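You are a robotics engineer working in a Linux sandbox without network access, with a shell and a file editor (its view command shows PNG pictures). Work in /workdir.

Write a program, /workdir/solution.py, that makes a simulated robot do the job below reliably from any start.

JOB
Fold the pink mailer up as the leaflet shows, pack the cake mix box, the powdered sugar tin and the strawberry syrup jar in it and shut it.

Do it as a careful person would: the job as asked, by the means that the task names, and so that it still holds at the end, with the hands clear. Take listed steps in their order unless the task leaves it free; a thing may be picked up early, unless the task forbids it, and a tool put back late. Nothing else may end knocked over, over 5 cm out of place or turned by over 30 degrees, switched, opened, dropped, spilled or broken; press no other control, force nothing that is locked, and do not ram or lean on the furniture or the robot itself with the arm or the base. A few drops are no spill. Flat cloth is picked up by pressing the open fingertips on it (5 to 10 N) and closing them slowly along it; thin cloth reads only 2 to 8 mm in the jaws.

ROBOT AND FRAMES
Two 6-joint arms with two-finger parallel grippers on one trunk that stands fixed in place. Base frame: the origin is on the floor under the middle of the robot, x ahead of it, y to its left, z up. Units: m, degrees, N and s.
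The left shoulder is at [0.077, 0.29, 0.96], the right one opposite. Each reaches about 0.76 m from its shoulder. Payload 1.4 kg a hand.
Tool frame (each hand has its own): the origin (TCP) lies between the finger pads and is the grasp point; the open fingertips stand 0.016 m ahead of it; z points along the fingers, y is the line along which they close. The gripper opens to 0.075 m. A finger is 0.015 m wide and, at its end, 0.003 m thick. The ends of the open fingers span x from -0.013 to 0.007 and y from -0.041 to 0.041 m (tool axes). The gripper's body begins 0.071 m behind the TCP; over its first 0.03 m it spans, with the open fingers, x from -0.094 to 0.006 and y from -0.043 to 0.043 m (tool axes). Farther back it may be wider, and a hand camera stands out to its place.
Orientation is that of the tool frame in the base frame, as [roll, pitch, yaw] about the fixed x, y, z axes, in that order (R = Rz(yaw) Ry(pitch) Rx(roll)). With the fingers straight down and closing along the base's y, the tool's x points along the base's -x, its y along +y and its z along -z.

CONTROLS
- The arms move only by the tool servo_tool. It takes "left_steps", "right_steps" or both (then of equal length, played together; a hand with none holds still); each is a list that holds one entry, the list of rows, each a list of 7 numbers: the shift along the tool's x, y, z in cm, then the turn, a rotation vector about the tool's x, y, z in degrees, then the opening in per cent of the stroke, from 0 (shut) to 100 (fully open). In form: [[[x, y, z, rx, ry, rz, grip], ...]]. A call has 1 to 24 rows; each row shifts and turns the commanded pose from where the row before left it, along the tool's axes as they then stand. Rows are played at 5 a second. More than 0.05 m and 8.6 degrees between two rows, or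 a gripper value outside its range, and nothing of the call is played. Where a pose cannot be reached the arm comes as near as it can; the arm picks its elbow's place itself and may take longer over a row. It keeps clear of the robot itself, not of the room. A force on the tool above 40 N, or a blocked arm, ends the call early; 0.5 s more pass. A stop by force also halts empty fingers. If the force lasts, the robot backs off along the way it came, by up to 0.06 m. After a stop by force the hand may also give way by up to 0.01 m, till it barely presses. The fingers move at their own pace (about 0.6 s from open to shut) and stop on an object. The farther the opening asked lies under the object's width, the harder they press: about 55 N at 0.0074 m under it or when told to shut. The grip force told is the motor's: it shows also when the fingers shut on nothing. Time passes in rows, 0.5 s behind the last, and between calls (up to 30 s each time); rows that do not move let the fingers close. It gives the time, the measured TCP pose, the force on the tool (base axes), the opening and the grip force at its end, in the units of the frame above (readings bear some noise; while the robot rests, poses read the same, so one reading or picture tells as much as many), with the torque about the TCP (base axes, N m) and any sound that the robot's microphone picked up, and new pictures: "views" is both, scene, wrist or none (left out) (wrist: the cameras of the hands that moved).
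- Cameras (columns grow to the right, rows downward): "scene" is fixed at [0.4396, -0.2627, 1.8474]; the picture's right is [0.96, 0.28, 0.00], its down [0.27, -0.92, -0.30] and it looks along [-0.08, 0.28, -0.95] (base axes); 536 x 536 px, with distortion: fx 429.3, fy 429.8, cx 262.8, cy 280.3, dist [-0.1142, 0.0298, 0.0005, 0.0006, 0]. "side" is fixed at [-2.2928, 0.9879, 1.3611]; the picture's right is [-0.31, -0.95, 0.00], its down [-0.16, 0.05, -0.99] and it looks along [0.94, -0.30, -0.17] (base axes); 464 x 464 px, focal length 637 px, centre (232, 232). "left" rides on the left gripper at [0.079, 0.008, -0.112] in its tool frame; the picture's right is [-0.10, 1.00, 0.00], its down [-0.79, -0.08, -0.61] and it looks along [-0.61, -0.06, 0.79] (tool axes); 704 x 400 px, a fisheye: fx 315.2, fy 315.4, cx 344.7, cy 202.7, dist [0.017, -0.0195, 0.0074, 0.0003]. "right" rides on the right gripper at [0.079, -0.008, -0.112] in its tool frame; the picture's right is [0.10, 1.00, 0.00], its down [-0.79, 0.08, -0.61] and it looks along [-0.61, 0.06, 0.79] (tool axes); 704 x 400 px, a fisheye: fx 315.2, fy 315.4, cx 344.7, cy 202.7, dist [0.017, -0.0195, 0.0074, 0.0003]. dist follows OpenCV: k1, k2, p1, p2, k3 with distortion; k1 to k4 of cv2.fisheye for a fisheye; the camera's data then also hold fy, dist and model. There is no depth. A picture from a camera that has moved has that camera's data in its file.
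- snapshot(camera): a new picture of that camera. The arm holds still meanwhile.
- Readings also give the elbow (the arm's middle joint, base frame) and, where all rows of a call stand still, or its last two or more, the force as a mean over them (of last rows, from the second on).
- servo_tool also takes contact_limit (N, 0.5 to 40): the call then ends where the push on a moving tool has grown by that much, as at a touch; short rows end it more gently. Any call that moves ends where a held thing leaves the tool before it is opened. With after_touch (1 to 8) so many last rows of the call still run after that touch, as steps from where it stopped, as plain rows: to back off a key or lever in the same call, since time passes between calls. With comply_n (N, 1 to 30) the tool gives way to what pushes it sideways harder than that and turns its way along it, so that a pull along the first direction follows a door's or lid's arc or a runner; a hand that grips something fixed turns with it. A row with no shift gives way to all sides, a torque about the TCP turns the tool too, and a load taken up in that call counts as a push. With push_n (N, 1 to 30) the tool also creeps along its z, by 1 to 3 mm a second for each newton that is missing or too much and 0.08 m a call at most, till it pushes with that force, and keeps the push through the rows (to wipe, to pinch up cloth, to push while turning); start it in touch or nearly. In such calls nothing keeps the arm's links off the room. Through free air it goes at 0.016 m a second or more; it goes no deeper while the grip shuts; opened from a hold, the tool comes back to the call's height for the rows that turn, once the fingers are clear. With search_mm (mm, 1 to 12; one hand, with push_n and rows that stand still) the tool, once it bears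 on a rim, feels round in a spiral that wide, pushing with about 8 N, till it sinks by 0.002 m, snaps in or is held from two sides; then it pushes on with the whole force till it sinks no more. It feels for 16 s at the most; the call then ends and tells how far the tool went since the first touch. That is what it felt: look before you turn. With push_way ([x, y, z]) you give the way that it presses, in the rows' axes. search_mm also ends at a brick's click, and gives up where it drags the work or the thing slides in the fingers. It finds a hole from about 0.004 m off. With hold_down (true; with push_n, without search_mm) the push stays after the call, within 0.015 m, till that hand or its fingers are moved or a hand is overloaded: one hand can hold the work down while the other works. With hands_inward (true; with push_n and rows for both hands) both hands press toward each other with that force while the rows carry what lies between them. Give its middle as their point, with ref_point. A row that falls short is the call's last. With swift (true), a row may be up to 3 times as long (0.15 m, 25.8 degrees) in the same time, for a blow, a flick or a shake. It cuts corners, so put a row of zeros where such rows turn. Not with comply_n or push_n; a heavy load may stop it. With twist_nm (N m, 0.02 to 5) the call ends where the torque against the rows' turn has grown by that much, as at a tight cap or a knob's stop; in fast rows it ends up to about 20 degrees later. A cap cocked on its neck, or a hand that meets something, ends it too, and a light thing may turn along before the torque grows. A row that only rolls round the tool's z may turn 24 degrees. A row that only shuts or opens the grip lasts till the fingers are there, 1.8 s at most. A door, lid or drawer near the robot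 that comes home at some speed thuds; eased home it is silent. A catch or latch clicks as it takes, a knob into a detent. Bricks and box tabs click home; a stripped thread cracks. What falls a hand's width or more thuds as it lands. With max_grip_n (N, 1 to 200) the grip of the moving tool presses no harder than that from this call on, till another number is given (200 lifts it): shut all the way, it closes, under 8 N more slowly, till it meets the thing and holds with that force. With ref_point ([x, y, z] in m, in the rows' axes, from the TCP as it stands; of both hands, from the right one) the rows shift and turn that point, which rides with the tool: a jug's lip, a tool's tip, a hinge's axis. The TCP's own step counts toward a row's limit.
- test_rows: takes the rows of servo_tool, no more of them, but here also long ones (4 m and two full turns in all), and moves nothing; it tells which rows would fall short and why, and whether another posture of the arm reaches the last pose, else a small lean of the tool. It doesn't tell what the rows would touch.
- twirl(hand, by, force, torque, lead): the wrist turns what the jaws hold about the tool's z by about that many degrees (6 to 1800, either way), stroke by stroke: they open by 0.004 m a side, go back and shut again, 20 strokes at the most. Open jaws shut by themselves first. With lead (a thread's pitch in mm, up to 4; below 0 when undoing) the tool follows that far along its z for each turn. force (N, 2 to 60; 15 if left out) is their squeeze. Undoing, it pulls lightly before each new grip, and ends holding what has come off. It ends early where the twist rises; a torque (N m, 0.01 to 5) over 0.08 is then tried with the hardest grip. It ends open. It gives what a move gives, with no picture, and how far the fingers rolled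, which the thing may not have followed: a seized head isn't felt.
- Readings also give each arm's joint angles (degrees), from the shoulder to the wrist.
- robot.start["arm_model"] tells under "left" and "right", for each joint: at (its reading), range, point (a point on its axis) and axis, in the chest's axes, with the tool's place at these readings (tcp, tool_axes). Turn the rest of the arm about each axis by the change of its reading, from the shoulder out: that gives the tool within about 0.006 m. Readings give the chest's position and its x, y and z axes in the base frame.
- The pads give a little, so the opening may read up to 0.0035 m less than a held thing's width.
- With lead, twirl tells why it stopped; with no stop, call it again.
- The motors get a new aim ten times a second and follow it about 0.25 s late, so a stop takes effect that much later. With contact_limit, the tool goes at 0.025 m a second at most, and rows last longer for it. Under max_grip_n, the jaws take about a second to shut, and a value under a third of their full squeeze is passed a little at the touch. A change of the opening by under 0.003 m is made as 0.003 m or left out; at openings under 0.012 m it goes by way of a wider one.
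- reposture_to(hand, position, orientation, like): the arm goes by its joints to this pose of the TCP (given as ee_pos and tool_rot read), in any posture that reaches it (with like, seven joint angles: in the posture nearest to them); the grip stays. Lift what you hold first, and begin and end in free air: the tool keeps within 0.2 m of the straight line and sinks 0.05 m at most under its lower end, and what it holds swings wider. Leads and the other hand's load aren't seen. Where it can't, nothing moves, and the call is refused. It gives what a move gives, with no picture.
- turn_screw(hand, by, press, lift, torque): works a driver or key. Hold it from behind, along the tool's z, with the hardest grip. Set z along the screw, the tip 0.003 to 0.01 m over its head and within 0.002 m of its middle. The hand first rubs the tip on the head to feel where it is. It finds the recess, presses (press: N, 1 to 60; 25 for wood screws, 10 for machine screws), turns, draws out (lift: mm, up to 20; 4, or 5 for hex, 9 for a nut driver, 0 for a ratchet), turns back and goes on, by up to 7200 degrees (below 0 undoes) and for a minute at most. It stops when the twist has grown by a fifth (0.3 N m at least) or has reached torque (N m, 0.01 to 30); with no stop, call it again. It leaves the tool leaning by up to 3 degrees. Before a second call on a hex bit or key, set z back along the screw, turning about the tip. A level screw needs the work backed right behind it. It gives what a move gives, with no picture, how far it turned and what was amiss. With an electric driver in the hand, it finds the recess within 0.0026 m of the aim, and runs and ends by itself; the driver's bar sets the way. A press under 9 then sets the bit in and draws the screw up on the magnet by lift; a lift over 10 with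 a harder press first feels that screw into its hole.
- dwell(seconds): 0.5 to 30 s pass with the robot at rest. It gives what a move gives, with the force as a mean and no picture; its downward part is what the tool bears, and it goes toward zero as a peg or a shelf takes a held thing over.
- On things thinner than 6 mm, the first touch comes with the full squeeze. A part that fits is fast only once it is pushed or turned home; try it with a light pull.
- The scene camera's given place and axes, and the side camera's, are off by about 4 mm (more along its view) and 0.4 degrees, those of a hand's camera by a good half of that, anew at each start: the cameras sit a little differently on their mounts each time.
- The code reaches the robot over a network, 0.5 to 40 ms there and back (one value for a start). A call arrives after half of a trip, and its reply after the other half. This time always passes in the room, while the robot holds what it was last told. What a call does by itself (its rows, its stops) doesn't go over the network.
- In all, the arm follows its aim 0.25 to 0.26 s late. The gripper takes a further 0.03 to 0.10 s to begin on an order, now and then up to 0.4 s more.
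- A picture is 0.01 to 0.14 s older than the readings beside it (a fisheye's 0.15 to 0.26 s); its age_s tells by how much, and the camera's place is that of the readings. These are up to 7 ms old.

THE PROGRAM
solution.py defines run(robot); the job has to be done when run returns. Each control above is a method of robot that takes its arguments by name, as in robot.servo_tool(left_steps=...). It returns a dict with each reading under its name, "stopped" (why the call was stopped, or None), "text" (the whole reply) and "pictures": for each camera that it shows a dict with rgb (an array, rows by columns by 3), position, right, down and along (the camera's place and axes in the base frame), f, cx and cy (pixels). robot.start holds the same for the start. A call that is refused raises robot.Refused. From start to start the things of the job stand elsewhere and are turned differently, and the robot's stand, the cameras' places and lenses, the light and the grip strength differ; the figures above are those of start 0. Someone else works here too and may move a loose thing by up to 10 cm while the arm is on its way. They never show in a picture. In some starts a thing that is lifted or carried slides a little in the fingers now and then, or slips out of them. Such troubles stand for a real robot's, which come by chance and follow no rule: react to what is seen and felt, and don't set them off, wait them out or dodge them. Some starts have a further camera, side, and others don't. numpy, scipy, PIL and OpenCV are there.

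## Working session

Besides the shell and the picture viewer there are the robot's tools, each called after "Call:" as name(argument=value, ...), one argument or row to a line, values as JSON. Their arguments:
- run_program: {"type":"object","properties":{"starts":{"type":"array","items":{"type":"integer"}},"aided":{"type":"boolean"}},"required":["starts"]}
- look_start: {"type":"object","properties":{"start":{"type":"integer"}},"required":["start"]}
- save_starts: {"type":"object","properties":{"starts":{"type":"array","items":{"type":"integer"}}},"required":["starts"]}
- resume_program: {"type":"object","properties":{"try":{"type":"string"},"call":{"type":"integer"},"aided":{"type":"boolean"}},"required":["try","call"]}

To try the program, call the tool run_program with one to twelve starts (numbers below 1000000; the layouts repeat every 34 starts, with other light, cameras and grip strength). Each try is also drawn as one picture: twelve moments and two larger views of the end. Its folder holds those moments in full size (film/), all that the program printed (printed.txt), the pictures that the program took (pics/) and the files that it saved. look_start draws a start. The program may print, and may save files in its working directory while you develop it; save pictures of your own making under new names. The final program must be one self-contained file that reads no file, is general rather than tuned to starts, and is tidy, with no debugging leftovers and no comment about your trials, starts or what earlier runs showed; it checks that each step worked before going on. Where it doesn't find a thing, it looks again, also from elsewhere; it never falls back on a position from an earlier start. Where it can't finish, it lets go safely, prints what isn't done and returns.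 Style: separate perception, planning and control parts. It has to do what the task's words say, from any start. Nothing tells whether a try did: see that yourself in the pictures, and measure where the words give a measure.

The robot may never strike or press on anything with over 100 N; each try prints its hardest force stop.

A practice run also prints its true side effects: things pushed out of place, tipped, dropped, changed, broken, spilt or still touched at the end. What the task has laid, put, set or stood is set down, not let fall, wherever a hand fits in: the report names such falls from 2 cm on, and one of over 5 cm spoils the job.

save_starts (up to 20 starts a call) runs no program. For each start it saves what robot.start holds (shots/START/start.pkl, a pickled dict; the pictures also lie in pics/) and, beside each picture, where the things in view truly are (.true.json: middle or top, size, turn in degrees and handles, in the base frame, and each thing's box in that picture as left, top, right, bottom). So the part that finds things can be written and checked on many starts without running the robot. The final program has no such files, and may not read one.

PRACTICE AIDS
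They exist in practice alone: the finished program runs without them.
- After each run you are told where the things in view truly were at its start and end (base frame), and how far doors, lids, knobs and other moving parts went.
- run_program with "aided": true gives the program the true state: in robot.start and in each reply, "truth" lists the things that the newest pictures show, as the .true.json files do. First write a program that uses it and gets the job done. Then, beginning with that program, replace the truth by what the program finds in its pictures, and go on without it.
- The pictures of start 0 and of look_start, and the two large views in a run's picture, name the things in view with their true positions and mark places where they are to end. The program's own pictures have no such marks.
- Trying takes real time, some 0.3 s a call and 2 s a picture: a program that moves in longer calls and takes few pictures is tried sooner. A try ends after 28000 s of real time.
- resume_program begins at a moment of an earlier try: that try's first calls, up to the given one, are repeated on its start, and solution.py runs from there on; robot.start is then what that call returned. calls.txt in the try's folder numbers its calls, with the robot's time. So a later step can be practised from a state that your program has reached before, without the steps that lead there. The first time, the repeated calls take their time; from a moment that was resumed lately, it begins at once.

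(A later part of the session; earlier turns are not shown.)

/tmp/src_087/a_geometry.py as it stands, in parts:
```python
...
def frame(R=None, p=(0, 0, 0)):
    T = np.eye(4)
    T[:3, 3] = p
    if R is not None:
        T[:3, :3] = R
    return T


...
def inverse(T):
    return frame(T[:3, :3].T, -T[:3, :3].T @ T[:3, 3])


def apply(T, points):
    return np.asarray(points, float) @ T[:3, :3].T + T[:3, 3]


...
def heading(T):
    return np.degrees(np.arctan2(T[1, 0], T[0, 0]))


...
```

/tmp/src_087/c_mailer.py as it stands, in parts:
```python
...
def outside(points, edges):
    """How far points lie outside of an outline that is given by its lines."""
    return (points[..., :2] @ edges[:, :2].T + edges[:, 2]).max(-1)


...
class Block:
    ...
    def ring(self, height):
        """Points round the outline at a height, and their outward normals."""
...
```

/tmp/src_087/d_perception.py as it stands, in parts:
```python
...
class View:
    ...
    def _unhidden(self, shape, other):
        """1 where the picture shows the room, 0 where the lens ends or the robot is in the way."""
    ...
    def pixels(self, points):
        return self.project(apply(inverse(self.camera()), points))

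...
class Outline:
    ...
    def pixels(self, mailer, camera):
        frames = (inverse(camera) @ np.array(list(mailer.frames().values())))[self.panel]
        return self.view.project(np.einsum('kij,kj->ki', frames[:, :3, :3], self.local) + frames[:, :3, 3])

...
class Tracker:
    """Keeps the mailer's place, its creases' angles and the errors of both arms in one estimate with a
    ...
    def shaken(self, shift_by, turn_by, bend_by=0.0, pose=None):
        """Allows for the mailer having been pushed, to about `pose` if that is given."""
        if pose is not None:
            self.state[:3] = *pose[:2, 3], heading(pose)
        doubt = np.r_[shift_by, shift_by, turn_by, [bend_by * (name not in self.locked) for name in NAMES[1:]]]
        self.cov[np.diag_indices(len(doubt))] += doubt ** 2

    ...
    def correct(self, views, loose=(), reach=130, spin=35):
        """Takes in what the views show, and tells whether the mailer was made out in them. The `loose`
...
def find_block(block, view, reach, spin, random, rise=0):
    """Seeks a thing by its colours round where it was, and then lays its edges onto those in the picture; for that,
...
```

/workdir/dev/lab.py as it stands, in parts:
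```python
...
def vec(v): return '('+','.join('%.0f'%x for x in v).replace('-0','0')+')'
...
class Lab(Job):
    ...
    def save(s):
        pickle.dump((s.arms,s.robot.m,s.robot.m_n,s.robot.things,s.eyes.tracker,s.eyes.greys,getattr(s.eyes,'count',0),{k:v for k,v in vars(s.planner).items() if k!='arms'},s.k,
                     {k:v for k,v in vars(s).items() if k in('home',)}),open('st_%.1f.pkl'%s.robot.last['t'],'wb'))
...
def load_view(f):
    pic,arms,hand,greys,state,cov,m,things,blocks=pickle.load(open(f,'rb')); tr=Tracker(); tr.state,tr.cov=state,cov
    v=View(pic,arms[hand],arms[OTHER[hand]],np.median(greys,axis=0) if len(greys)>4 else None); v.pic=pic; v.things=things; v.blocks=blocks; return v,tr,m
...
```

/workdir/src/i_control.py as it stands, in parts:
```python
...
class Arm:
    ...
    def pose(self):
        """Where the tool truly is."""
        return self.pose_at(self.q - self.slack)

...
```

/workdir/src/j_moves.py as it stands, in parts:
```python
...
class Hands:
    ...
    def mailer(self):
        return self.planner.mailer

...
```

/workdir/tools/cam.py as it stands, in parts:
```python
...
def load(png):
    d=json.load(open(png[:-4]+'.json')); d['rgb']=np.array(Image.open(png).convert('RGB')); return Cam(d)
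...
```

```bash
cd /workdir; cat src/d_perception.py | sed -n 130,490p
```

```text
RIM_PANEL, RIM_POINT, RIM_ALONG, RIM_CUT = _rim()
SLABS = np.array([np.vstack([np.insert(lines, 2, 0, axis=1), (0, 0, -1, 0), (0, 0, 1, -CARD)]) for lines in EDGES])


def rim_points(frames):
    return np.einsum('kij,kj->ki', frames[RIM_PANEL, :3, :3], RIM_POINT) + frames[RIM_PANEL, :3, 3]


def cast(frames, eye, points):
    """How far the rays from the eye through the points go till they meet each panel; inf where they miss it."""
    normals = SLABS[..., :3] @ frames[:, :3, :3].transpose(0, 2, 1)
    height = np.einsum('kpi,ki->kp', normals, eye - frames[:, :3, 3]) + SLABS[..., 3]
    slope = normals @ unit(points - eye).T + 1e-12
    far = -height[..., None] / slope
    enter, leave = np.where(slope < 0, far, 0).max(1), np.where(slope > 0, far, np.inf).min(1)
    return np.where(enter < leave, enter, np.inf)


class Outline:
    """The points of the mailer's rim where a view should show pink end: at a step to some other colour,
    or at the thin grey band of a cut edge in front of more pink."""

    def __init__(self, view, mailer, camera, panels=None):
        frames, eye = np.array(list(mailer.frames().values())), camera[:3, 3]
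        points = rim_points(frames)
        seen = read_map(view.free, view.project(apply(inverse(camera), points))) > 0.99
        index = np.flatnonzero(seen & (True if panels is None else np.isin(RIM_PANEL, panels)))
        points, panel, R = points[index], RIM_PANEL[index], frames[RIM_PANEL[index], :3, :3]
        along, up, ray = np.einsum('kij,kj->ki', R, RIM_ALONG[index]), R[:, :, 2], unit(points - eye)
        out, across, far = np.cross(along, up), np.cross(along, ray), np.linalg.norm(points - eye, axis=1)
        steep = np.linalg.norm(across, axis=1) > 0.3
        across = unit(across) * np.sign((across * out).sum(1))[:, None]
        pixel, half = far / view.focal[0], np.abs((up * across).sum(1)) * CARD / 2
        aside = across * (half + 3.5 * pixel)[:, None]
        middle, inside, beyond = np.split(cast(frames, eye, np.vstack([points, points - aside, points + aside])), 3, axis=1)
        middle[panel, np.arange(len(panel))] = np.inf
        backed, cut = np.isfinite(beyond.min(0)), RIM_CUT[index] & ((out * ray).sum(1) < 0)
        usable = (steep & (middle.min(0) > far - 5) & np.isfinite(inside.min(0)) & (far > 50) &
                  (~backed | (cut & (half > 0.8 * pixel) & (beyond.min(0) > far - 5))))
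        band = backed & (half < 3 * pixel)
        points = points + across * (half * np.where(band, 0, np.where(cut, -1, 1)))[:, None]
        self.view, self.panel, self.band = view, panel[usable], band[usable]
        self.pixel, self.half = pixel[usable], (half / pixel)[usable]
        self.local = np.einsum('kji,kj->ki', R, points - frames[panel, :3, 3])[usable]
        self.at = self.pixels(mailer, camera)
        tangent = unit(view.project(apply(inverse(camera), (points + along)[usable])) - self.at)[:, ::-1] * (1, -1)
        outward = view.project(apply(inverse(camera), (points + across)[usable])) - self.at
        self.normal = tangent * np.sign((tangent * outward).sum(1))[:, None]

    def pixels(self, mailer, camera):
        frames = (inverse(camera) @ np.array(list(mailer.frames().values())))[self.panel]
        return self.view.project(np.einsum('kij,kj->ki', frames[:, :3, :3], self.local) + frames[:, :3, 3])

    def responses(self, reach):
        """For each point and each whole offset along its normal, how much the picture there looks as it should."""
        line = self.at[:, None] + self.normal[:, None] * np.arange(-reach, reach + 1)[:, None]

        def beside(image, offset):
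            return read_map(image, line + (self.normal * np.reshape(offset, (-1, 1)))[:, None])

        view, wide = self.view, self.half + 2.5
        step = (beside(view.contrast, -2) - beside(view.contrast, 2)) * (1 - 0.9 * beside(view.pink, 3.5))
        band = 1.4 * (np.minimum(beside(view.contrast, -wide), beside(view.contrast, wide)) - beside(view.contrast, 0))
        return np.where(self.band[:, None], band, step) * ramp(beside(view.pink, -wide - 1), 0, 0.6) * beside(view.free, 2)

    def candidates(self, reach, count=4):
        """Offsets of the strongest edges along each normal, and their strengths."""
        r = self.responses(reach)
        before, here, after = r[:, :-2], r[:, 1:-1], r[:, 2:]
        peaks = np.where((here >= before) & (here > after) & (here > 0.22), np.minimum(here / 0.6, 1), 0)
        offsets = np.arange(1 - reach, reach) + np.clip(0.5 * (after - before) / (2 * here - before - after + 1e-6), -.5, .5)
        best = np.argsort(-peaks * (1 - 0.3 * np.abs(offsets) / reach), axis=1)[:, :count]
        return np.take_along_axis(offsets, best, 1), np.take_along_axis(peaks, best, 1)

    def found(self):
        """For each point, whether its edge shows within a few pixels."""
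        return self.responses(3).max(1) > 0.22 if len(self.at) else np.zeros(0, bool)


def match_edges(slopes, offsets, strengths, noise, cov, prior, starts):
    """The change of state that best lays points onto their candidate edges, and the information that these
    give. `prior` is the change that is expected beforehand, `cov` its covariance."""
    kinship, stray = 6, 0.15        # so many neighbouring points tell as much as a single one would
    firm, spread = np.linalg.inv(cov), np.sqrt(np.einsum('ij,ij->i', slopes @ cov, slopes))
    results = []
    for change, widest in starts:
        for scale in widest * np.array([1, .7, .5, .35, .25, .17, .11, .07, .04, 0, 0]):
            window = np.hypot(scale * spread, 1.6 * noise)
            likely = strengths * np.exp(-0.5 * ((offsets - (slopes @ change)[:, None]) / window[:, None]) ** 2)
            total = likely.sum(1)
            weight = total / (total + stray) / (noise ** 2 + (0.3 * scale * spread) ** 2) / kinship
            information = slopes.T @ (slopes * weight[:, None])
            change = np.linalg.solve(firm + information, firm @ prior + slopes.T @ (weight * (likely * offsets).sum(1) / (total + 1e-12)))
        worth = np.log1p(total / stray).sum() / kinship - 0.5 * (change - prior) @ firm @ (change - prior)
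        results.append((worth, change, information))
    return max(results, key=lambda r: r[0])[1:]


def climb(scores, places, spreads, random, kept=40):
    """The place with the highest score: the best ones of `places` each wander uphill, in ever shorter steps."""
    places = places[np.argsort(-scores(places))[:kept]]
    for spread in spreads:
        tried = places[:, None] + random.normal(0, 1, (len(places), 20, len(spread))) * spread * (np.arange(20) > 0)[:, None]
        values = scores(tried.reshape(-1, len(spread))).reshape(-1, 20)
        places = tried[np.arange(len(tried)), values.argmax(1)]
    return places[values.max(1).argmax()]


def family(name):
    """Indices of a panel and of all that hang on it."""
    return [NAMES.index(name)] + [k for child, p in PANELS.items() if p.parent == name for k in family(child)]


ARM_DOUBT = np.r_[np.radians([3.5] * 6), [15] * 3, [1.8] * 3, [.25] * 3]
ARM_DRIFT = np.r_[np.radians([.03, .05, .05, .08, .08, .08]), [.15] * 3, [.02] * 3, [.005] * 3]


class Tracker:
    """Keeps the mailer's place, its creases' angles and the errors of both arms in one estimate with a
    covariance, and corrects it by the edges that the hands' cameras show."""

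    ERRORS = {hand: slice(len(NAMES) + 2 + 15 * k, len(NAMES) + 17 + 15 * k) for k, hand in enumerate(HANDS)}
    NUDGE = np.r_[.1, .1, .02, [.1] * (len(NAMES) - 1), ARM_DOUBT / 200, ARM_DOUBT / 200]

    def __init__(self):
        self.state = np.r_[350, 0, -90, np.zeros(len(NAMES) + 29)]
        self.cov = np.diag(np.r_[20, 20, 4, [.3] * (len(NAMES) - 1), ARM_DOUBT, ARM_DOUBT] ** 2)
        self.random = np.random.default_rng(0)
        self.locked = set()     # creases that can no longer move

    def mailer(self, state=None):
        state = self.state if state is None else state
        return Mailer(frame(rz(state[2]), (*state[:2], TABLE)), dict(zip(NAMES[1:], state[3:])))

    def camera(self, view, state=None):
        return view.camera((self.state if state is None else state)[self.ERRORS[view.arm.hand]])

    def outline(self, view, panels=None, state=None):
        return Outline(view, self.mailer(state), self.camera(view, state), panels)

    def shaken(self, shift_by, turn_by, bend_by=0.0, pose=None):
        """Allows for the mailer having been pushed, to about `pose` if that is given."""
        if pose is not None:
            self.state[:3] = *pose[:2, 3], heading(pose)
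        doubt = np.r_[shift_by, shift_by, turn_by, [bend_by * (name not in self.locked) for name in NAMES[1:]]]
        self.cov[np.diag_indices(len(doubt))] += doubt ** 2

    def bent(self, name, angle, doubt):
        """Forgets what was known of a crease, and expects it at this angle."""
        k = 2 + NAMES.index(name)
        self.cov[k] = self.cov[:, k] = 0
        self.state[k], self.cov[k, k] = angle, doubt ** 2

    def lock(self, names):
        """These creases stand square for good."""
        for name in names:
            self.bent(name, 90, 0.3)
            self.locked.add(name)

    def anchor(self):
        """Ties the room's frame to the left arm's foot, so that it cannot drift from under what was found in it."""
        k = np.array([0, 6, 7])
        ties = self.ERRORS['left'].start + k
        self.cov -= self.cov[:, ties] @ np.linalg.solve(self.cov[np.ix_(ties, ties)] + np.diag(ARM_DRIFT[k] ** 2), self.cov[ties])

    def fit(self, views, guess, prior, cov):
        """The state and covariance that the views lead to from a prior, searched from `guess`."""
        state, information = guess.copy(), 0
        for widest, tries, reach in ((1, 8, 50), (0.5, 3, 25), (0.15, 0, 10), (0.03, 0, 6)):
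            outlines = [o for o in (self.outline(view, None, state) for view in views) if len(o.at)]
            if not outlines:
                break
            nudged = [(s, self.mailer(s)) for s in state + np.diag(self.NUDGE)]
            slopes = np.hstack([[((o.pixels(mailer, self.camera(o.view, s)) - o.at) * o.normal).sum(1) for s, mailer in nudged]
                                for o in outlines]).T / self.NUDGE
            offsets, strengths = map(np.vstack, zip(*[o.candidates(reach) for o in outlines]))
            noise = np.hypot(0.7, 0.5 / np.concatenate([o.pixel for o in outlines]))
            starts = [(0 * state, widest), (0 * state, widest / 3)]
            starts += [(widest * change, widest / 2) for change in self.random.multivariate_normal(0 * state, cov, tries)]
            change, information = match_edges(slopes, offsets, strengths, noise, cov, prior - state, starts)
            state += change
        cov = np.linalg.inv(np.linalg.inv(cov) + information)
        return state, (cov + cov.T) / 2

    def correct(self, views, loose=(), reach=130, spin=35):
        """Takes in what the views show, and tells whether the mailer was made out in them. The `loose`
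        creases may stand at any angle; if need be, the mailer is sought up to `reach` and `spin` away."""
        for view in views:
            k = np.arange(len(self.cov))[self.ERRORS[view.arm.hand]]
            self.cov[k, k] += ARM_DRIFT ** 2
        results = []
        for attempt in range(7):
            prior, cov = self.state.copy(), self.cov.copy()
            guess = self.random.multivariate_normal(prior, cov * (attempt > 0))
            if attempt % 2:
                guess = prior = self.search(views[attempt // 2:][:1] or views, reach, spin)
                cov[:3, :3] += np.diag([25, 25, 6]) ** 2
            state, after = self.fit(views, guess, prior, cov)
            for name in [*loose, *self.doubtful(views, state)]:
                k, angle = 2 + NAMES.index(name), self.scan(views, name, state)
                found, due = self.support(views, family(name), np.r_[state[:k], angle, state[k + 1:]])
                if abs(angle - state[k]) > 5 and (name in loose or found > max(0.7 * due, self.support(views, family(name), state)[0] + 8)):
                    state[k] = prior[k] = angle
                    cov[k, k] += 4 ** 2
                    state, after = self.fit(views, state, prior, cov)
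            found, due = np.transpose([self.support([view], None, state) for view in views])
            results.append(((found - 0.55 * due).sum() - 10 * (attempt % 2), ((found + 8) / (due + 8)).min(), found.sum(), state, after))
            _, share, count, state, after = max(results, key=lambda r: r[0])
            if count > 40 and share > (0.85 if attempt < 2 else 0.75):
                break
        if count > 30 and share > 0.62:
            self.state, self.cov = state, after
            return True
        return False

    def support(self, views, panels=None, state=None):
        """How many points of these panels' rims show where they should, and how many should."""
        found = np.concatenate([self.outline(view, panels, state).found() for view in views])
        return found.sum(), len(found)

    def doubtful(self, views, state):
        """The creases whose panels do not show where they should, while most of the mailer does."""
        outlines = [self.outline(view, None, state) for view in views]
        panel, found = np.concatenate([o.panel for o in outlines]), np.concatenate([o.found() for o in outlines])
        return [name for k, name in enumerate(NAMES) if k and name not in self.locked and (panel == k).sum() >= 10 and
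                found[panel == k].mean() < 0.45 < found.mean()]

    def scan(self, views, name, state):
        """The angle of a crease at which most of its panels' edges show, all else being as in `state`.
        Edges that other panels account for tell nothing."""
        k, panels, angles = 2 + NAMES.index(name), family(name), np.arange(-80, 181, 3.)
        scores = -0.12 * np.minimum(np.abs(angles - self.state[k]), 25) - 0.02 * np.abs(angles - self.state[k])
        for view in views:
            frames, camera = np.array(list(self.mailer(state).frames().values())), self.camera(view, state)
            others = view.project(apply(inverse(camera), rim_points(frames)[~np.isin(RIM_PANEL, panels)]))
            for i, angle in enumerate(angles):
                outline = self.outline(view, panels, np.r_[state[:k], angle, state[k + 1:]])
                found = outline.found()
                scores[i] += 0.6 * (cdist(outline.at[found], others).min(1) > 6).sum() - 0.4 * (~found).sum()
        return angles[np.argmax(scores)]

    def search(self, views, reach, spin):
        """The state in which the mailer best covers what is pink, up to `reach` and `spin` from where it was."""
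        mailer = self.mailer()
        frames = np.array(list(mailer.frames().values()))
        grid = np.array(list(product(range(-300, 301, 24), range(-180, 381, 24), [0])), float)
        card = np.vstack([apply(F, grid[outside(grid, lines) < -4]) for F, lines in zip(frames, EDGES)])
        table = apply(mailer.pose, grid)
        table = table[cdist(table, card).min(1) < 60]
        marks = []
        for view in views:
            bare = np.isinf(cast(frames, self.camera(view)[:3, 3], table).min(0))
            signs = np.r_[np.ones(len(card)), -np.ones(bare.sum()) * 0.7]
            marks.append((apply(inverse(mailer.pose), np.vstack([card, table[bare]])), signs,
                          cv2.blur((2 * view.pink - 1) * view.free, (7, 7))))

        def scores(places):
            total = 0
            for view, (points, signs, image) in zip(views, marks):
                total = total + read_map(image, view.project(carried(inverse(self.camera(view)) @ poses_of(places, TABLE), points))) @ signs
            return total

        places = self.state[:3] + self.random.uniform(-1, 1, (int(8 * reach + 25 * spin), 3)) * (reach, reach, spin)
        return np.r_[climb(scores, places, np.outer((25, 15, 8, 4), (1, 1, 0.3)), self.random), self.state[3:]]


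# ---------------------------------------------------------------------------------------------
# Perception: the goods, their board and the leaflet
# ---------------------------------------------------------------------------------------------

def marks_of(block):
    """What a thing looks like: (colour, weight, points, their normals), in its own frame."""
    x, y, height = block.size
    top = np.array(list(product(np.linspace(-.4, .4, 5) * x, np.linspace(-.4, .4, 7) * y, [height])))
    top = top[outside(top, block.edges) < -4]
    rim, normals = block.ring(height)
    around, up = rim + 8 * normals, np.array([[0, 0, 1.]])

    def sides(*heights, axes=(0, 1)):
        chosen = np.abs(normals[:, axes]).any(1)
        return np.vstack([block.ring(z)[0][chosen] for z in heights]), np.vstack([normals[chosen]] * len(heights))

    def printed(xs, ys):
        return apply(SHEET, list(product(xs, ys, [0]))), SHEET[None, :3, 2]

    return {'leaflet': [('pink', 1.3, *printed(np.add.outer((-135, 0, 135), (-35, 0, 35)).ravel(), (42, 68))),
                        ('pink', 1, *printed((-135, 0, 135), (135, 155, 230))),
                        ('pink', -1.5, *printed((-290, -250, -205, -68, 68, 205, 250, 290), (40, 70, 145, 230))),
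                        ('pink', -1.5, *printed(range(-180, 181, 45), (-45, -15, 8, 103)))],
            'board': [('wood', 1.4, top, up), ('wood', 1, rim - 8 * normals, up), ('wood', -1.2, around, up)],
            'tin': [('white', 0.5, top, up), ('blue', 0.4, rim - 1.5 * normals, up), ('white', -0.2, around, up), ('blue', 2, *sides(6, 14, 22))],
            'jar': [('gold', 1, top, up), ('gold', -0.8, rim + 6 * normals, unit(up - normals)), ('red', 0.7, *sides(29)), ('gold', -1, *sides(5, 20))],
            'cake': [('cream', 1, top[top[:, 0] < 12], up), ('red', 0.6, top[top[:, 0] > 12], up),
                     ('cream', -0.5, around, up), ('cream', -0.3, top[top[:, 0] > 14], up), ('red', 0.5, *sides(6, 22, axes=[0]))]}[block.name]


def find_block(block, view, reach, spin, random, rise=0):
    """Seeks a thing by its colours round where it was, and then lays its edges onto those in the picture; for that,
    it may lie about `rise` higher or lower. Gives the thing, and how well the view shows it there (about 1 if in full)."""
    z, marks, camera, eye = block.pose[2, 3], marks_of(block), inverse(view.camera()), view.camera()[:3, 3]
    maps = {name: cv2.blur(view.colour(name), (3, 3)) for name in {m[0] for m in marks}}

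    def posed(places):
        """Poses for places (x, y, heading) that go on along the line of sight till they are higher by their fourth number."""
        poses = poses_of(places[:, :3], z)
        rays = eye - poses[:, :3, 3] - (0, 0, block.size[2] / 2)
        poses[:, :3, 3] += rays * places[:, 3:] / rays[:, 2:]
        return poses

    def likeness(places):
        poses, score, full = camera @ posed(places), 0, 0
        for name, weight, points, normals in marks:
            local = carried(poses, points)
            facing = ramp(((carried(poses, points + normals) - local) * unit(local)).sum(-1), -0.1, -0.35)
            score = score + weight * (read_map(maps[name], view.project(local)) * facing).mean(1)
            full = full + max(weight, 0) * facing.mean(1)
        return score / np.maximum(full, 0.8)

    scale = np.array([1, 1, 0 if block.round else 1, 0])
    count = int(np.clip(300 + 60 * reach ** 2 / block.size[0] ** 2 * (1 if block.round else 1 + spin / 30), 0, 6000))
    places = np.r_[place_of(block.pose), 0] + random.uniform(-1, 1, (count, 4)) * (reach, reach, spin, 0) * scale
    places[::2, 2] += 180 * (block.name == 'cake')
    place = climb(likeness, places, np.outer((.3, .12, .05), (block.size[0], block.size[0], 60, 0) * scale), random, 16)
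    quality = likeness(place[None])[0]
    if block.name != 'leaflet' and quality > 0.2:
        image, (one, other) = np.log(view.rgb + 0.08), edge_pairs(block, view, posed(place[None])[0])

        def sharpness(places):
            a, b = (view.project(carried(camera @ posed(places), points)) for points in (one, other))
            step = np.linalg.norm(read_map(image, a) - read_map(image, b), axis=-1)
            return ((step / (step + 0.5) * read_map(view.free, a) * read_map(view.free, b)).mean(1) + 0.3 * likeness(places) -
                    0.004 * (places[:, 3] / max(rise, 1)) ** 2)

        scale = scale + (0, 0, 0, rise / 3)
        place = climb(sharpness, place + random.normal(0, 3, (600, 4)) * scale, np.outer((1.5, .8, .4, .25), scale), random, 8)
    return block.at(posed(place[None])[0]), quality


def edge_pairs(block, view, pose):
    """Pairs of points that a view shows on the two sides of a thing's edges."""
    eye = apply(inverse(pose), view.camera()[:3, 3])
    pairs = []
    if block.round:
        flanks = np.array([side * unit(np.cross(eye, (0, 0, 1))) for side in SIDES]).repeat(8, 0)
        points = flanks * block.size[0] / 2 + np.outer(np.tile(np.linspace(5, 25, 8), 2), (0, 0, 1))
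        pairs.append([points + way * flanks * 1.3 * np.linalg.norm(eye) / view.focal[0] for way in SIDES])
    for height in [block.size[2], 0] + [LID_FOOT] * (block.name == 'jar'):
        points, normals = block.ring(height)
        rays = points - eye
        across = unit(np.cross(np.cross(normals, (0, 0, 1)), rays)) * 1.3 * np.linalg.norm(rays, axis=1)[:, None] / view.focal[0]
        shown = ((normals * unit(rays)).sum(1) < -0.1) | (height == block.size[2])
        pairs.append(np.array([points + across, points - across])[:, shown])
    return np.concatenate(pairs, axis=1)
```

```bash
cd /workdir; cat /tmp/s1.py; python3 /tmp/s1.py 2>&1 | tail -40; for r in 088_start218 088_start189; do echo "#### $r"; awk '/^== 11 /{f=1} /^== 14 /{f=0} f' runs/$r/log.txt | cut -c1-150 | head -50; done
```

```text
import sys; sys.path.insert(0,'/workdir/dev')
from lab import *
import lab
for d in sorted(glob.glob('/workdir/runs/08[468]_*')):
    fs=sorted(glob.glob(d+'/st_*.pkl'),key=lambda f:float(f.split('st_')[-1][:-4])); out=''; order=[]
    for f in fs:
        try: arms,m,n,things,tr,greys,count,pl,k,more=pickle.load(open(f,'rb'))
        except Exception as e: out='ERR'; break
        for b in pl['blocks']:
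            if b.packed is not None and b.name not in order:
                order.append(b.name); t=[t for n,t in things.items() if b.name in n.split() and 'centre' in t][0]
                p=apply(inverse(m.pose),np.array(t['centre'])*1000)
                out+=' %s true%s est%s'%(b.name,vec(np.r_[p[:2]-PLACES[b.name][0],p[2]-3-b.size[2]/2]),vec(b.packed[:2,3]-PLACES[b.name][0]))
    if out: print(d[-12:],out)
084_start119  cake true(-4,5,0) est(-3,3) tin true(-3,9,0) est(-3,9) jar true(0,4,0) est(1,4)
084_start125  cake true(-2,2,0) est(-1,3) tin true(3,9,0) est(1,10)
084_start126  jar true(2,1,0) est(1,1)
084_start127  jar true(-5,1,0) est(-5,0) tin true(-1,9,0) est(-1,9) cake true(-3,6,0) est(-3,3)
084_start130  jar true(-5,1,0) est(-10,-2) tin true(1,5,0) est(0,5) cake true(0,1,0) est(-2,0)
084_start132  jar true(1,2,0) est(-1,0) cake true(4,6,0) est(3,5) tin true(1,7,0) est(0,6)
086_start137  cake true(1,0,0) est(2,0) tin true(4,2,0) est(4,2) jar true(2,-1,0) est(1,-1)
086_start138  cake true(2,0,0) est(0,-2) jar true(1,-1,0) est(1,-1) tin true(1,3,0) est(0,3)
086_start139  cake true(-5,2,0) est(-6,1) jar true(1,-11,0) est(0,-13) tin true(0,1,0) est(-1,0)
086_start140  cake true(2,0,0) est(1,0) jar true(2,-2,0) est(-2,-3) tin true(0,0,0) est(0,0)
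086_start141  cake true(3,-1,0) est(3,-3) tin true(2,-2,0) est(1,-3) jar true(1,-5,0) est(0,-4)
086_start142  jar true(5,1,0) est(5,2) tin true(0,0,0) est(-2,0)
086_start143  cake true(3,0,0) est(4,-3) tin true(3,-1,0) est(2,-2)
086_start144  cake true(-3,0,0) est(-3,0) tin true(-5,3,0) est(-7,2) jar true(-2,1,0) est(-2,0)
086_start146  cake true(4,3,0) est(5,3) tin true(3,2,0) est(2,2) jar true(0,-2,0) est(-3,-4)
086_start147  cake true(1,2,0) est(1,2) tin true(4,-2,0) est(3,-3) jar true(-1,-1,0) est(-1,1)
086_start150  jar true(0,-2,0) est(-2,-3) tin true(6,-1,0) est(6,-2)
088_start189  cake true(4,0,0) est(3,-2) tin true(5,-3,0) est(4,-3)
088_start191  cake true(-3,3,0) est(-3,2) tin true(1,0,0) est(0,0) jar true(-2,-2,0) est(-2,-2)
088_start210  jar true(-2,-3,0) est(-3,-2) tin true(1,-1,0) est(0,-1)
088_start211  cake true(1,2,0) est(2,-1) tin true(5,-1,0) est(3,-1) jar true(4,-1,0) est(2,0)
088_start213  cake true(3,-2,0) est(2,-1) tin true(2,4,0) est(2,3)
088_start218  jar true(-1,-14,0) est(-1,-15) tin true(3,4,0) est(3,3) cake true(0,2,0) est(-1,2)
088_start227  cake true(2,-3,0) est(2,-3)
088_start228  jar true(2,-2,0) est(2,-3) tin true(0,2,0) est(-1,2) cake true(1,1,0) est(0,1)
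088_start229  jar true(2,-4,0) est(2,-4) tin true(2,2,0) est(2,2) cake true(2,1,0) est(3,0)
#### 088_start218
== 11 pack[] t=563 call 619 cpu 71
   find board 073r 0.57 (637,-105,-1,0) d(-1,-6)
   find cake 073r 0.72 (717,-98,4,12) d(-6,1)
   find tin 073r 0.73 (632,-88,-1,12) d(-1,-4)
   find jar 073r 0.89 (549,-117,-1,12) d(-1,-3)
   find jar 074r 0.89 (548,-117,-1,12) d(-2,-3)
 -626  packR jar 1.00 (211,168,38) cam-3 lean(21,-1) || (37,-24,29) cam-90 lean(0,-21)
   find jar 075r 0.54 (549,-113,-1,6) d(-1,1)
     taken  R e(1,2,2) F(5,1,0) w44 | ba=89
     put  R e(-4,1,4) F(0,1,5) w44 | M(367,96,-90)
   find jar 078r 1.32 (326,59,-88,3) d(1,-1)
603 s: done with packing the goods, transfer
== 12 pack[] t=603 call 673 cpu 73
   find tin 079r 0.79 (630,-89,-1,12) d(-3,-5)
 -677  packR tin 1.00 (183,268,23) cam-81 lean(6,-38) || (32,35,14) cam-90 lean(0,-38)
   find tin 080r 0.80 (631,-89,-1,10) d(-2,-5)
     taken  R e(3,0,0) F(1,1,0) w54 | 
     put  R e(-2,3,4) F(0,0,1) w54 | 
   find tin 083r 0.78 (398,60,-10,3) d(-1,-1)
639 s: done with packing the goods, transfer
== 13 pack[] t=639 call 718 cpu 75
   find cake 084r 0.79 (715,-107,2,12) d(-8,-8)
 -722  nudgeR cake 0.38 (161,304,25) cam-135 lean(14,-48) || (165,353,25) cam-135 lean(14,-48)
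   find cake 085r 0.76 (724,-105,2,8) d(1,-6)
   find cake 086r 0.73 (745,-108,-19,8) d(-2,-5)
   find cake 086r 0.73 (738,-110,-19,12) d(-9,-7)
 -734  shoveR board 0.95 (260,190,12) cam24 lean(0,0) || (281,134,57) cam24 lean(0,0)
   find board 087r 0.58 (636,-108,-1,0) d(-3,-9)
     slid  R e(5,2,-9) F(3,2,15) w0 | 
   find board 088r 0.72 (596,-120,-1,0) d(0,-6)
   find cake 088r 0.65 (700,-122,-21,12) d(-4,-3)
   find cake 089r 0.79 (696,-125,-19,12) d(-8,-6)
 -756  fetchR cake 0.51 (211,334,26) cam-18 lean(46,-31) || (229,261,26) cam-43 lean(28,-48)
   find cake 090r 0.87 (702,-126,-19,8) d(-2,-7)
     taken  R e(-4,-3,-4) F(2,0,0) w55 | 
     put  R e(-1,4,5) F(1,-1,0) w54 | 
   find cake 092r 0.83 (617,-135,-50,12) d(-7,-5)
 -797  packR cake 0.93 (231,250,23) cam-51 lean(16,-20) || (-32,9,14) cam-90 lean(0,-26)
   find cake 093r 0.93 (622,-135,-50,9) d(-2,-5)
     taken  R e(-1,1,-3) F(0,0,0) w52 | 
     put  R e(-1,2,2) F(0,-1,-1) w52 | 
   find cake 096r 1.48 (373,128,-90,3) d(0,0)
747 s: done with packing the goods, nudge, shove, transfer, transfer
#### 088_start189
== 11 pack[] t=631 call 682 cpu 77
   find board 079r 0.56 (702,-134,76,0)
   find cake 079r 0.81 (662,-214,-101,12) d(-34,0)
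   find tin 079r 0.67 (717,-135,76,12) d(-16,-4)
   find jar 079r 0.52 (706,-49,76,12) d(-19,-6)
   find cake 080r 0.84 (679,-218,-102,12) d(-17,-4)
 -689  fetchR cake 0.87 (317,297,23) cam-103 lean(-10,-41) || (208,158,11) cam-41 lean(32,-27)
   find cake 081r 0.89 (684,-220,-102,5) d(-12,-6)
     taken  R e(-2,1,0) F(-1,3,1) w52 | ba=89
   082  r.wi-3 | 
     put  R e(-2,4,2) F(1,-2,1) w52 | 
   find cake 083r 0.83 (540,-116,-39,0) d(-16,-4)
 -736  packR cake 0.98 (204,158,11) cam-40 lean(20,-17) || (-32,9,14) cam-90 lean(0,-26)
   find cake 084r 0.89 (545,-116,-39,-4) d(-11,-4)
     taken  R e(3,4,2) F(0,1,1) w52 | 
   085  r.wi-3 | 
     put  R e(-1,1,-1) F(1,-2,5) w52 | 
   find cake 087r 1.52 (382,118,-88,3) d(-12,-4)
714 s: done with packing the goods, transfer, transfer
== 12 pack[] t=714 call 791 cpu 81
   find tin 088r 0.70 (713,-142,76,12) d(-20,-11)
 -795  fetchR tin 0.85 (240,335,24) cam-95 lean(-5,-50) || (188,182,12) cam-49 lean(32,-38)
   find tin 089r 0.66 (697,-195,76,2) d(-5,-10)
     taken  R e(3,-7,11) F(-1,0,0) w52 | 
     put  R e(-1,-2,-3) F(0,0,1) w52 | 
   find tin 091r 0.77 (549,-106,122,0) d(-14,-7)
 -836  packR tin 0.94 (193,167,11) cam-19 lean(36,-13) || (32,35,14) cam-90 lean(0,-38)
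   find tin 092r 0.76 (553,-103,122,-5) d(-10,-4)
     taken  R e(0,2,-4) F(0,-1,0) w54 | 
     put  R e(-4,2,5) F(-1,-1,1) w54 | M(392,98,-88)
   find tin 095r 0.79 (408,61,51,3) d(-10,-4)
784 s: done with packing the goods, transfer, transfer
== 13 pack[] t=784 call 879 cpu 85
   find jar 096r 0.87 (706,-53,76,12) d(-19,-10)
 -883  fetchR jar 0.83 (156,331,41) cam-85 lean(5,-55) || (132,179,29) cam-24 lean(50,-22)
   find jar 097r 0.65 (713,-47,76,7) d(-12,-4)
     taken  R e(3,-6,4) F(0,2,1) w44 | 
   098  r.wi-3 | 
     put  R e(1,-1,-2) F(1,0,0) w44 | 
   find jar 099r 0.85 (555,-37,137,0) d(-15,-5)
 -932  packR jar 0.92 (133,174,26) cam-44 lean(15,-15) || (36,-24,29) cam-75 lean(5,-20)
   find jar 100r 0.88 (563,-33,137,-4) d(-7,-1)
     taken  R e(-1,1,1) F(-1,-4,0) w44 | 
   101  r.wi-3 | 
     put  R e(0,-1,6) F(1,-1,6) w44 | 
   find jar 103r 0.30 (355,62,107,3) d(0,2)
   find jar 104l 0.24 (355,62,107,3) d(0,2)
   find jar 105l 0.25 (355,62,107,3) d(0,2)
   find jar 106l 0.29 (355,62,107,3) d(0,2)
   find jar 107l 0.34 (355,62,107,3) d(0,2)
```

```bash
cd /workdir; cat > /tmp/h1.py <<'E'
import sys; sys.path.insert(0,'/workdir/dev')
from lab import *
ims=[]
for d in sorted(glob.glob('/workdir/runs/08[68]_*')):
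    for f in sorted(glob.glob(d+'/v_*.pkl')):
        pic,arms,hand,greys,state,cov,m,things,blocks=pickle.load(open(f,'rb'))
        arm=arms[hand]
        if not len(arm.load): continue
        name=[g.name for g in GOODS if g.name not in [b.name for b in blocks]][0]
        t=[t for n,t in things.items() if name in n.split() and 'centre' in t][0]
        c=apply(inverse(arm.pose()),np.array(t['centre'])*1000)
        print(d[-8:],f[-8:-4],name,'true-in-hand',vec(c),'assumed',vec(arm.load.mean(0)),{k:v for k,v in t.items() if k not in('name','centre','box','size')} if name=='jar' else '')
E
python3 /tmp/h1.py 2>&1 | grep jar | cut -c1-220
```

```text
start137 083r jar true-in-hand (8,-5,11) assumed (3,0,19) {'yaw': 123.0, 'tilt': 1, 'foot_top_z': [0.848, 0.893]}
start138 084r jar true-in-hand (13,-8,7) assumed (6,0,14) {'yaw': -117.0, 'tilt': 1, 'foot_top_z': [0.798, 0.842]}
start138 087r jar true-in-hand (-7,-4,14) assumed (3,0,19) {'yaw': -63.0, 'tilt': 1, 'foot_top_z': [0.837, 0.881]}
start139 106r jar true-in-hand (4,-4,13) assumed (6,0,14) {'yaw': -158.0, 'tilt': 1, 'foot_top_z': [0.793, 0.837]}
start139 109l jar true-in-hand (2,1,13) assumed (3,0,19) {'yaw': -83.0, 'tilt': 0, 'foot_top_z': [0.843, 0.886]}
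start140 089r jar true-in-hand (11,-14,12) assumed (4,0,17) {'yaw': -145.0, 'tilt': 1, 'foot_top_z': [0.8, 0.843]}
start140 092l jar true-in-hand (-4,-6,17) assumed (3,0,19) {'yaw': 136.0, 'tilt': 1, 'foot_top_z': [0.846, 0.889]}
start141 112r jar true-in-hand (11,0,10) assumed (4,0,18) {'yaw': 21.0, 'tilt': 0, 'foot_top_z': [0.842, 0.885]}
start142 086r jar true-in-hand (-1,-4,16) assumed (3,0,19) {'yaw': 22.0, 'tilt': 1, 'foot_top_z': [0.839, 0.883]}
start143 090r jar true-in-hand (13,2,11) assumed (4,0,18) {'yaw': 41.0, 'tilt': 1, 'foot_top_z': [0.842, 0.886]}
start144 091r jar true-in-hand (9,-2,16) assumed (8,0,12) {'yaw': 152.0, 'tilt': 1, 'foot_top_z': [0.797, 0.841]}
start144 098r jar true-in-hand (18,-5,11) assumed (6,0,14) {'yaw': 169.0, 'tilt': 1, 'foot_top_z': [0.806, 0.85]}
start144 101r jar true-in-hand (0,0,16) assumed (3,0,19) {'yaw': 122.0, 'tilt': 1, 'foot_top_z': [0.841, 0.885]}
start146 085r jar true-in-hand (-5,1,19) assumed (6,0,14) {'yaw': 14.0, 'tilt': 1, 'foot_top_z': [0.816, 0.86]}
start146 088r jar true-in-hand (-3,1,21) assumed (3,0,19) {'yaw': 44.0, 'tilt': 0, 'foot_top_z': [0.842, 0.885]}
start147 089r jar true-in-hand (9,-2,13) assumed (3,0,19) {'yaw': 0.0, 'tilt': 0, 'foot_top_z': [0.842, 0.885]}
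start150 075r jar true-in-hand (2,-5,13) assumed (3,0,19) {'yaw': -170.0, 'tilt': 1, 'foot_top_z': [0.842, 0.886]}
start189 098r jar true-in-hand (5,-6,17) assumed (8,0,12) {'yaw': -133.0, 'tilt': 0, 'foot_top_z': [0.798, 0.841]}
start189 101r jar true-in-hand (-4,0,22) assumed (3,0,19) {'yaw': -167.0, 'tilt': 1, 'foot_top_z': [0.836, 0.88]}
start191 088r jar true-in-hand (9,-2,6) assumed (6,0,14) {'yaw': 78.0, 'tilt': 1, 'foot_top_z': [0.821, 0.864]}
start191 091r jar true-in-hand (5,-4,16) assumed (3,0,19) {'yaw': 141.0, 'tilt': 1, 'foot_top_z': [0.841, 0.885]}
start210 087r jar true-in-hand (16,-4,19) assumed (3,0,19) {'yaw': -17.0, 'tilt': 1, 'foot_top_z': [0.844, 0.888]}
start211 088r jar true-in-hand (4,9,15) assumed (4,0,17) {'yaw': 76.0, 'tilt': 0, 'foot_top_z': [0.82, 0.863]}
start211 091r jar true-in-hand (4,6,15) assumed (3,0,19) {'yaw': 82.0, 'tilt': 1, 'foot_top_z': [0.842, 0.885]}
start213 093r jar true-in-hand (3,-3,5) assumed (6,0,14) {'yaw': 137.0, 'tilt': 0, 'foot_top_z': [0.812, 0.856]}
start218 076r jar true-in-hand (8,0,14) assumed (3,0,19) {'yaw': -177.0, 'tilt': 1, 'foot_top_z': [0.842, 0.885]}
start228 075r jar true-in-hand (2,2,11) assumed (3,0,19) {'yaw': -138.0, 'tilt': 0, 'foot_top_z': [0.846, 0.89]}
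start229 096r jar true-in-hand (11,-2,15) assumed (3,0,19) {'yaw': 5.0, 'tilt': 1, 'foot_top_z': [0.843, 0.887]}
```

```bash
cd /workdir; cat > /tmp/h2.py <<'E'
import sys; sys.path.insert(0,'/workdir/dev')
from lab import *
ims=[]
for d in sorted(glob.glob('/workdir/runs/08[68]_*')):
    for f in sorted(glob.glob(d+'/v_*.pkl')):
        pic,arms,hand,greys,state,cov,m,things,blocks=pickle.load(open(f,'rb'))
        arm=arms[hand]
        if not len(arm.load): continue
        name=[g.name for g in GOODS if g.name not in [b.name for b in blocks]][0]
        v,tr,m=load_view(f)
        if outside(apply(inverse(tr.mailer().pose),arm.pose()[:3,3]),EDGES[0])>20: continue
        tr.shaken(.3,.1,.1); tr.correct([v]); arm.errors=tr.state[Tracker.ERRORS[hand]]; M=tr.mailer().pose
        t=[t for n,t in things.items() if name in n.split() and 'centre' in t][0]
        true=apply(inverse(m.pose),np.array(t['centre'])*1000); assumed=apply(inverse(M)@arm.pose(),arm.load.mean(0))
        g=[g for g in GOODS if g.name==name][0]; pts=apply(arm.pose(),arm.load); c=pts.mean(0)
        b=g.at(frame(rz(heading(M)),c-(0,0,g.size[2]/2))); v.arm=arm; ld=arm.load; arm.load=np.zeros((0,3)); v.free=v._unhidden(v.free.shape,arms[OTHER[hand]])
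        fb,q=find_block(b,v,15,6,tr.random,0); seen=apply(inverse(M),fb.pose[:3,3]+(0,0,g.size[2]/2))
        print(d[-8:],f[-8:-4],name,'true-assumed',vec(true-assumed),'seen-assumed',vec(seen-assumed),'%.2f'%q,'tilt',t.get('tilt'))
        if (d[-3:],name) in [('218','jar'),('139','jar'),('189','jar'),('191','jar'),('191','tin'),('191','cake')]:
            im=pic['rgb'].copy()
            for z in (0,g.size[2]):
                for p in v.pixels(apply(b.pose,b.ring(z)[0])): cv2.circle(im,tuple(p.astype(int).tolist()),1,(0,255,0),-1)
            ims.append(im)
Image.fromarray(np.vstack([np.hstack(ims[i:i+2]) for i in (0,2,4)])).save('/tmp/m.png')
E
python3 /tmp/h2.py 2>&1 | cut -c1-220
```

```text
start137 073r cake true-assumed (-1,-1,4) seen-assumed (5,4,0) 0.55 tilt 0
start137 078r tin true-assumed (-1,0,1) seen-assumed (0,1,0) 0.66 tilt 1
start137 083r jar true-assumed (0,-3,6) seen-assumed (3,-14,0) 0.38 tilt 1
start138 079l cake true-assumed (0,-3,1) seen-assumed (-6,-20,0) 0.52 tilt 2
start138 087r jar true-assumed (-1,-2,6) seen-assumed (-1,-21,0) 0.33 tilt 1
start138 092r tin true-assumed (-1,0,-2) seen-assumed (-1,-3,0) 0.46 tilt 0
start139 101r cake true-assumed (0,-2,4) seen-assumed (-7,5,0) 0.45 tilt 0
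start139 109l jar true-assumed (0,-10,7) seen-assumed (-10,-24,0) 0.34 tilt 0
start139 114r tin true-assumed (0,-2,6) seen-assumed (9,13,0) 0.60 tilt 0
start140 084r cake true-assumed (2,-1,1) seen-assumed (-5,0,0) 0.50 tilt 0
start140 092l jar true-assumed (0,-3,4) seen-assumed (-11,-19,0) 0.38 tilt 1
start140 097r tin true-assumed (1,-10,-4) seen-assumed (1,-15,0) 0.47 tilt 0
start141 098r cake true-assumed (-1,-4,-2) seen-assumed (4,-30,0) 0.52 tilt 1
start141 103r tin true-assumed (-1,-3,2) seen-assumed (-1,2,0) 0.60 tilt 1
start141 112r jar true-assumed (-1,-5,4) seen-assumed (3,-17,0) 0.43 tilt 0
start142 086r jar true-assumed (1,-2,3) seen-assumed (4,-11,0) 0.64 tilt 1
start142 091r tin true-assumed (1,-5,-5) seen-assumed (2,-12,0) 0.53 tilt 0
start143 080r cake true-assumed (1,-4,1) seen-assumed (6,-2,0) 0.51 tilt 1
start143 085r tin true-assumed (2,-2,3) seen-assumed (0,4,0) 0.64 tilt 0
start143 090r jar true-assumed (4,-6,1) seen-assumed (4,-4,0) 0.44 tilt 1
start144 081r cake true-assumed (-1,1,5) seen-assumed (-9,-22,0) 0.46 tilt 1
start144 086r tin true-assumed (-1,-5,2) seen-assumed (-2,2,0) 0.63 tilt 0
start144 101r jar true-assumed (-2,0,5) seen-assumed (3,-15,0) 0.40 tilt 1
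start146 075r cake true-assumed (1,-6,2) seen-assumed (2,-4,0) 0.57 tilt 1
start146 080r tin true-assumed (2,1,-1) seen-assumed (2,0,0) 0.61 tilt 1
start146 088r jar true-assumed (3,-8,0) seen-assumed (2,-18,0) 0.49 tilt 0
start147 079r cake true-assumed (-1,-3,2) seen-assumed (5,0,0) 0.59 tilt 1
start147 084r tin true-assumed (1,-1,0) seen-assumed (-1,0,0) 0.64 tilt 0
start147 089r jar true-assumed (0,-3,3) seen-assumed (0,-13,0) 0.32 tilt 0
start149 097r cake true-assumed (65,28,1) seen-assumed (-8,-1,0) 0.62 tilt 1
start150 075r jar true-assumed (1,-3,5) seen-assumed (4,-11,0) 0.38 tilt 1
start150 080r tin true-assumed (1,-2,5) seen-assumed (0,8,0) 0.65 tilt 0
start189 085r cake true-assumed (-1,-8,0) seen-assumed (-9,-6,0) 0.62 tilt 1
start189 093r tin true-assumed (-2,-3,6) seen-assumed (-4,25,0) 0.66 tilt 1
start189 101r jar true-assumed (-2,-2,0) seen-assumed (3,-11,0) 0.37 tilt 1
start191 078r cake true-assumed (-1,4,-4) seen-assumed (2,-20,0) 0.59 tilt 1
start191 083r tin true-assumed (0,-2,5) seen-assumed (-2,28,0) 0.63 tilt 3
start191 091r jar true-assumed (0,-3,2) seen-assumed (-1,-13,0) 0.57 tilt 1
start210 087r jar true-assumed (0,-16,-5) seen-assumed (0,-27,0) 0.56 tilt 1
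start210 092r tin true-assumed (-2,-7,-3) seen-assumed (0,-12,0) 0.55 tilt 1
start211 078r cake true-assumed (2,0,3) seen-assumed (4,-23,0) 0.58 tilt 1
start211 083r tin true-assumed (1,-2,2) seen-assumed (1,2,0) 0.65 tilt 1
start211 091r jar true-assumed (2,0,4) seen-assumed (4,-7,0) 0.37 tilt 1
start213 083r cake true-assumed (0,-2,-4) seen-assumed (-6,-18,0) 0.60 tilt 1
start213 088r tin true-assumed (2,0,3) seen-assumed (0,5,0) 0.60 tilt 1
start218 076r jar true-assumed (0,-8,2) seen-assumed (2,-17,0) 0.56 tilt 1
start218 081r tin true-assumed (-1,-2,0) seen-assumed (0,-1,0) 0.62 tilt 1
start218 094r cake true-assumed (0,-2,3) seen-assumed (-6,2,0) 0.60 tilt 1
start227 092r cake true-assumed (-2,-7,-4) seen-assumed (3,-16,0) 0.60 tilt 1
start227 101r tin true-assumed (-2,-1,2) seen-assumed (-1,6,0) 0.63 tilt 1
start228 075r jar true-assumed (1,-6,7) seen-assumed (1,-12,0) 0.35 tilt 0
start228 080r tin true-assumed (1,-7,-7) seen-assumed (4,-16,0) 0.47 tilt 0
start228 091r cake true-assumed (0,-4,3) seen-assumed (-6,-1,0) 0.55 tilt 0
start229 096r jar true-assumed (0,-8,0) seen-assumed (5,-23,0) 0.33 tilt 1
start229 101r tin true-assumed (-1,4,3) seen-assumed (-2,12,0) 0.63 tilt 1
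start229 109r cake true-assumed (0,-3,1) seen-assumed (1,-2,0) 0.56 tilt 1
```

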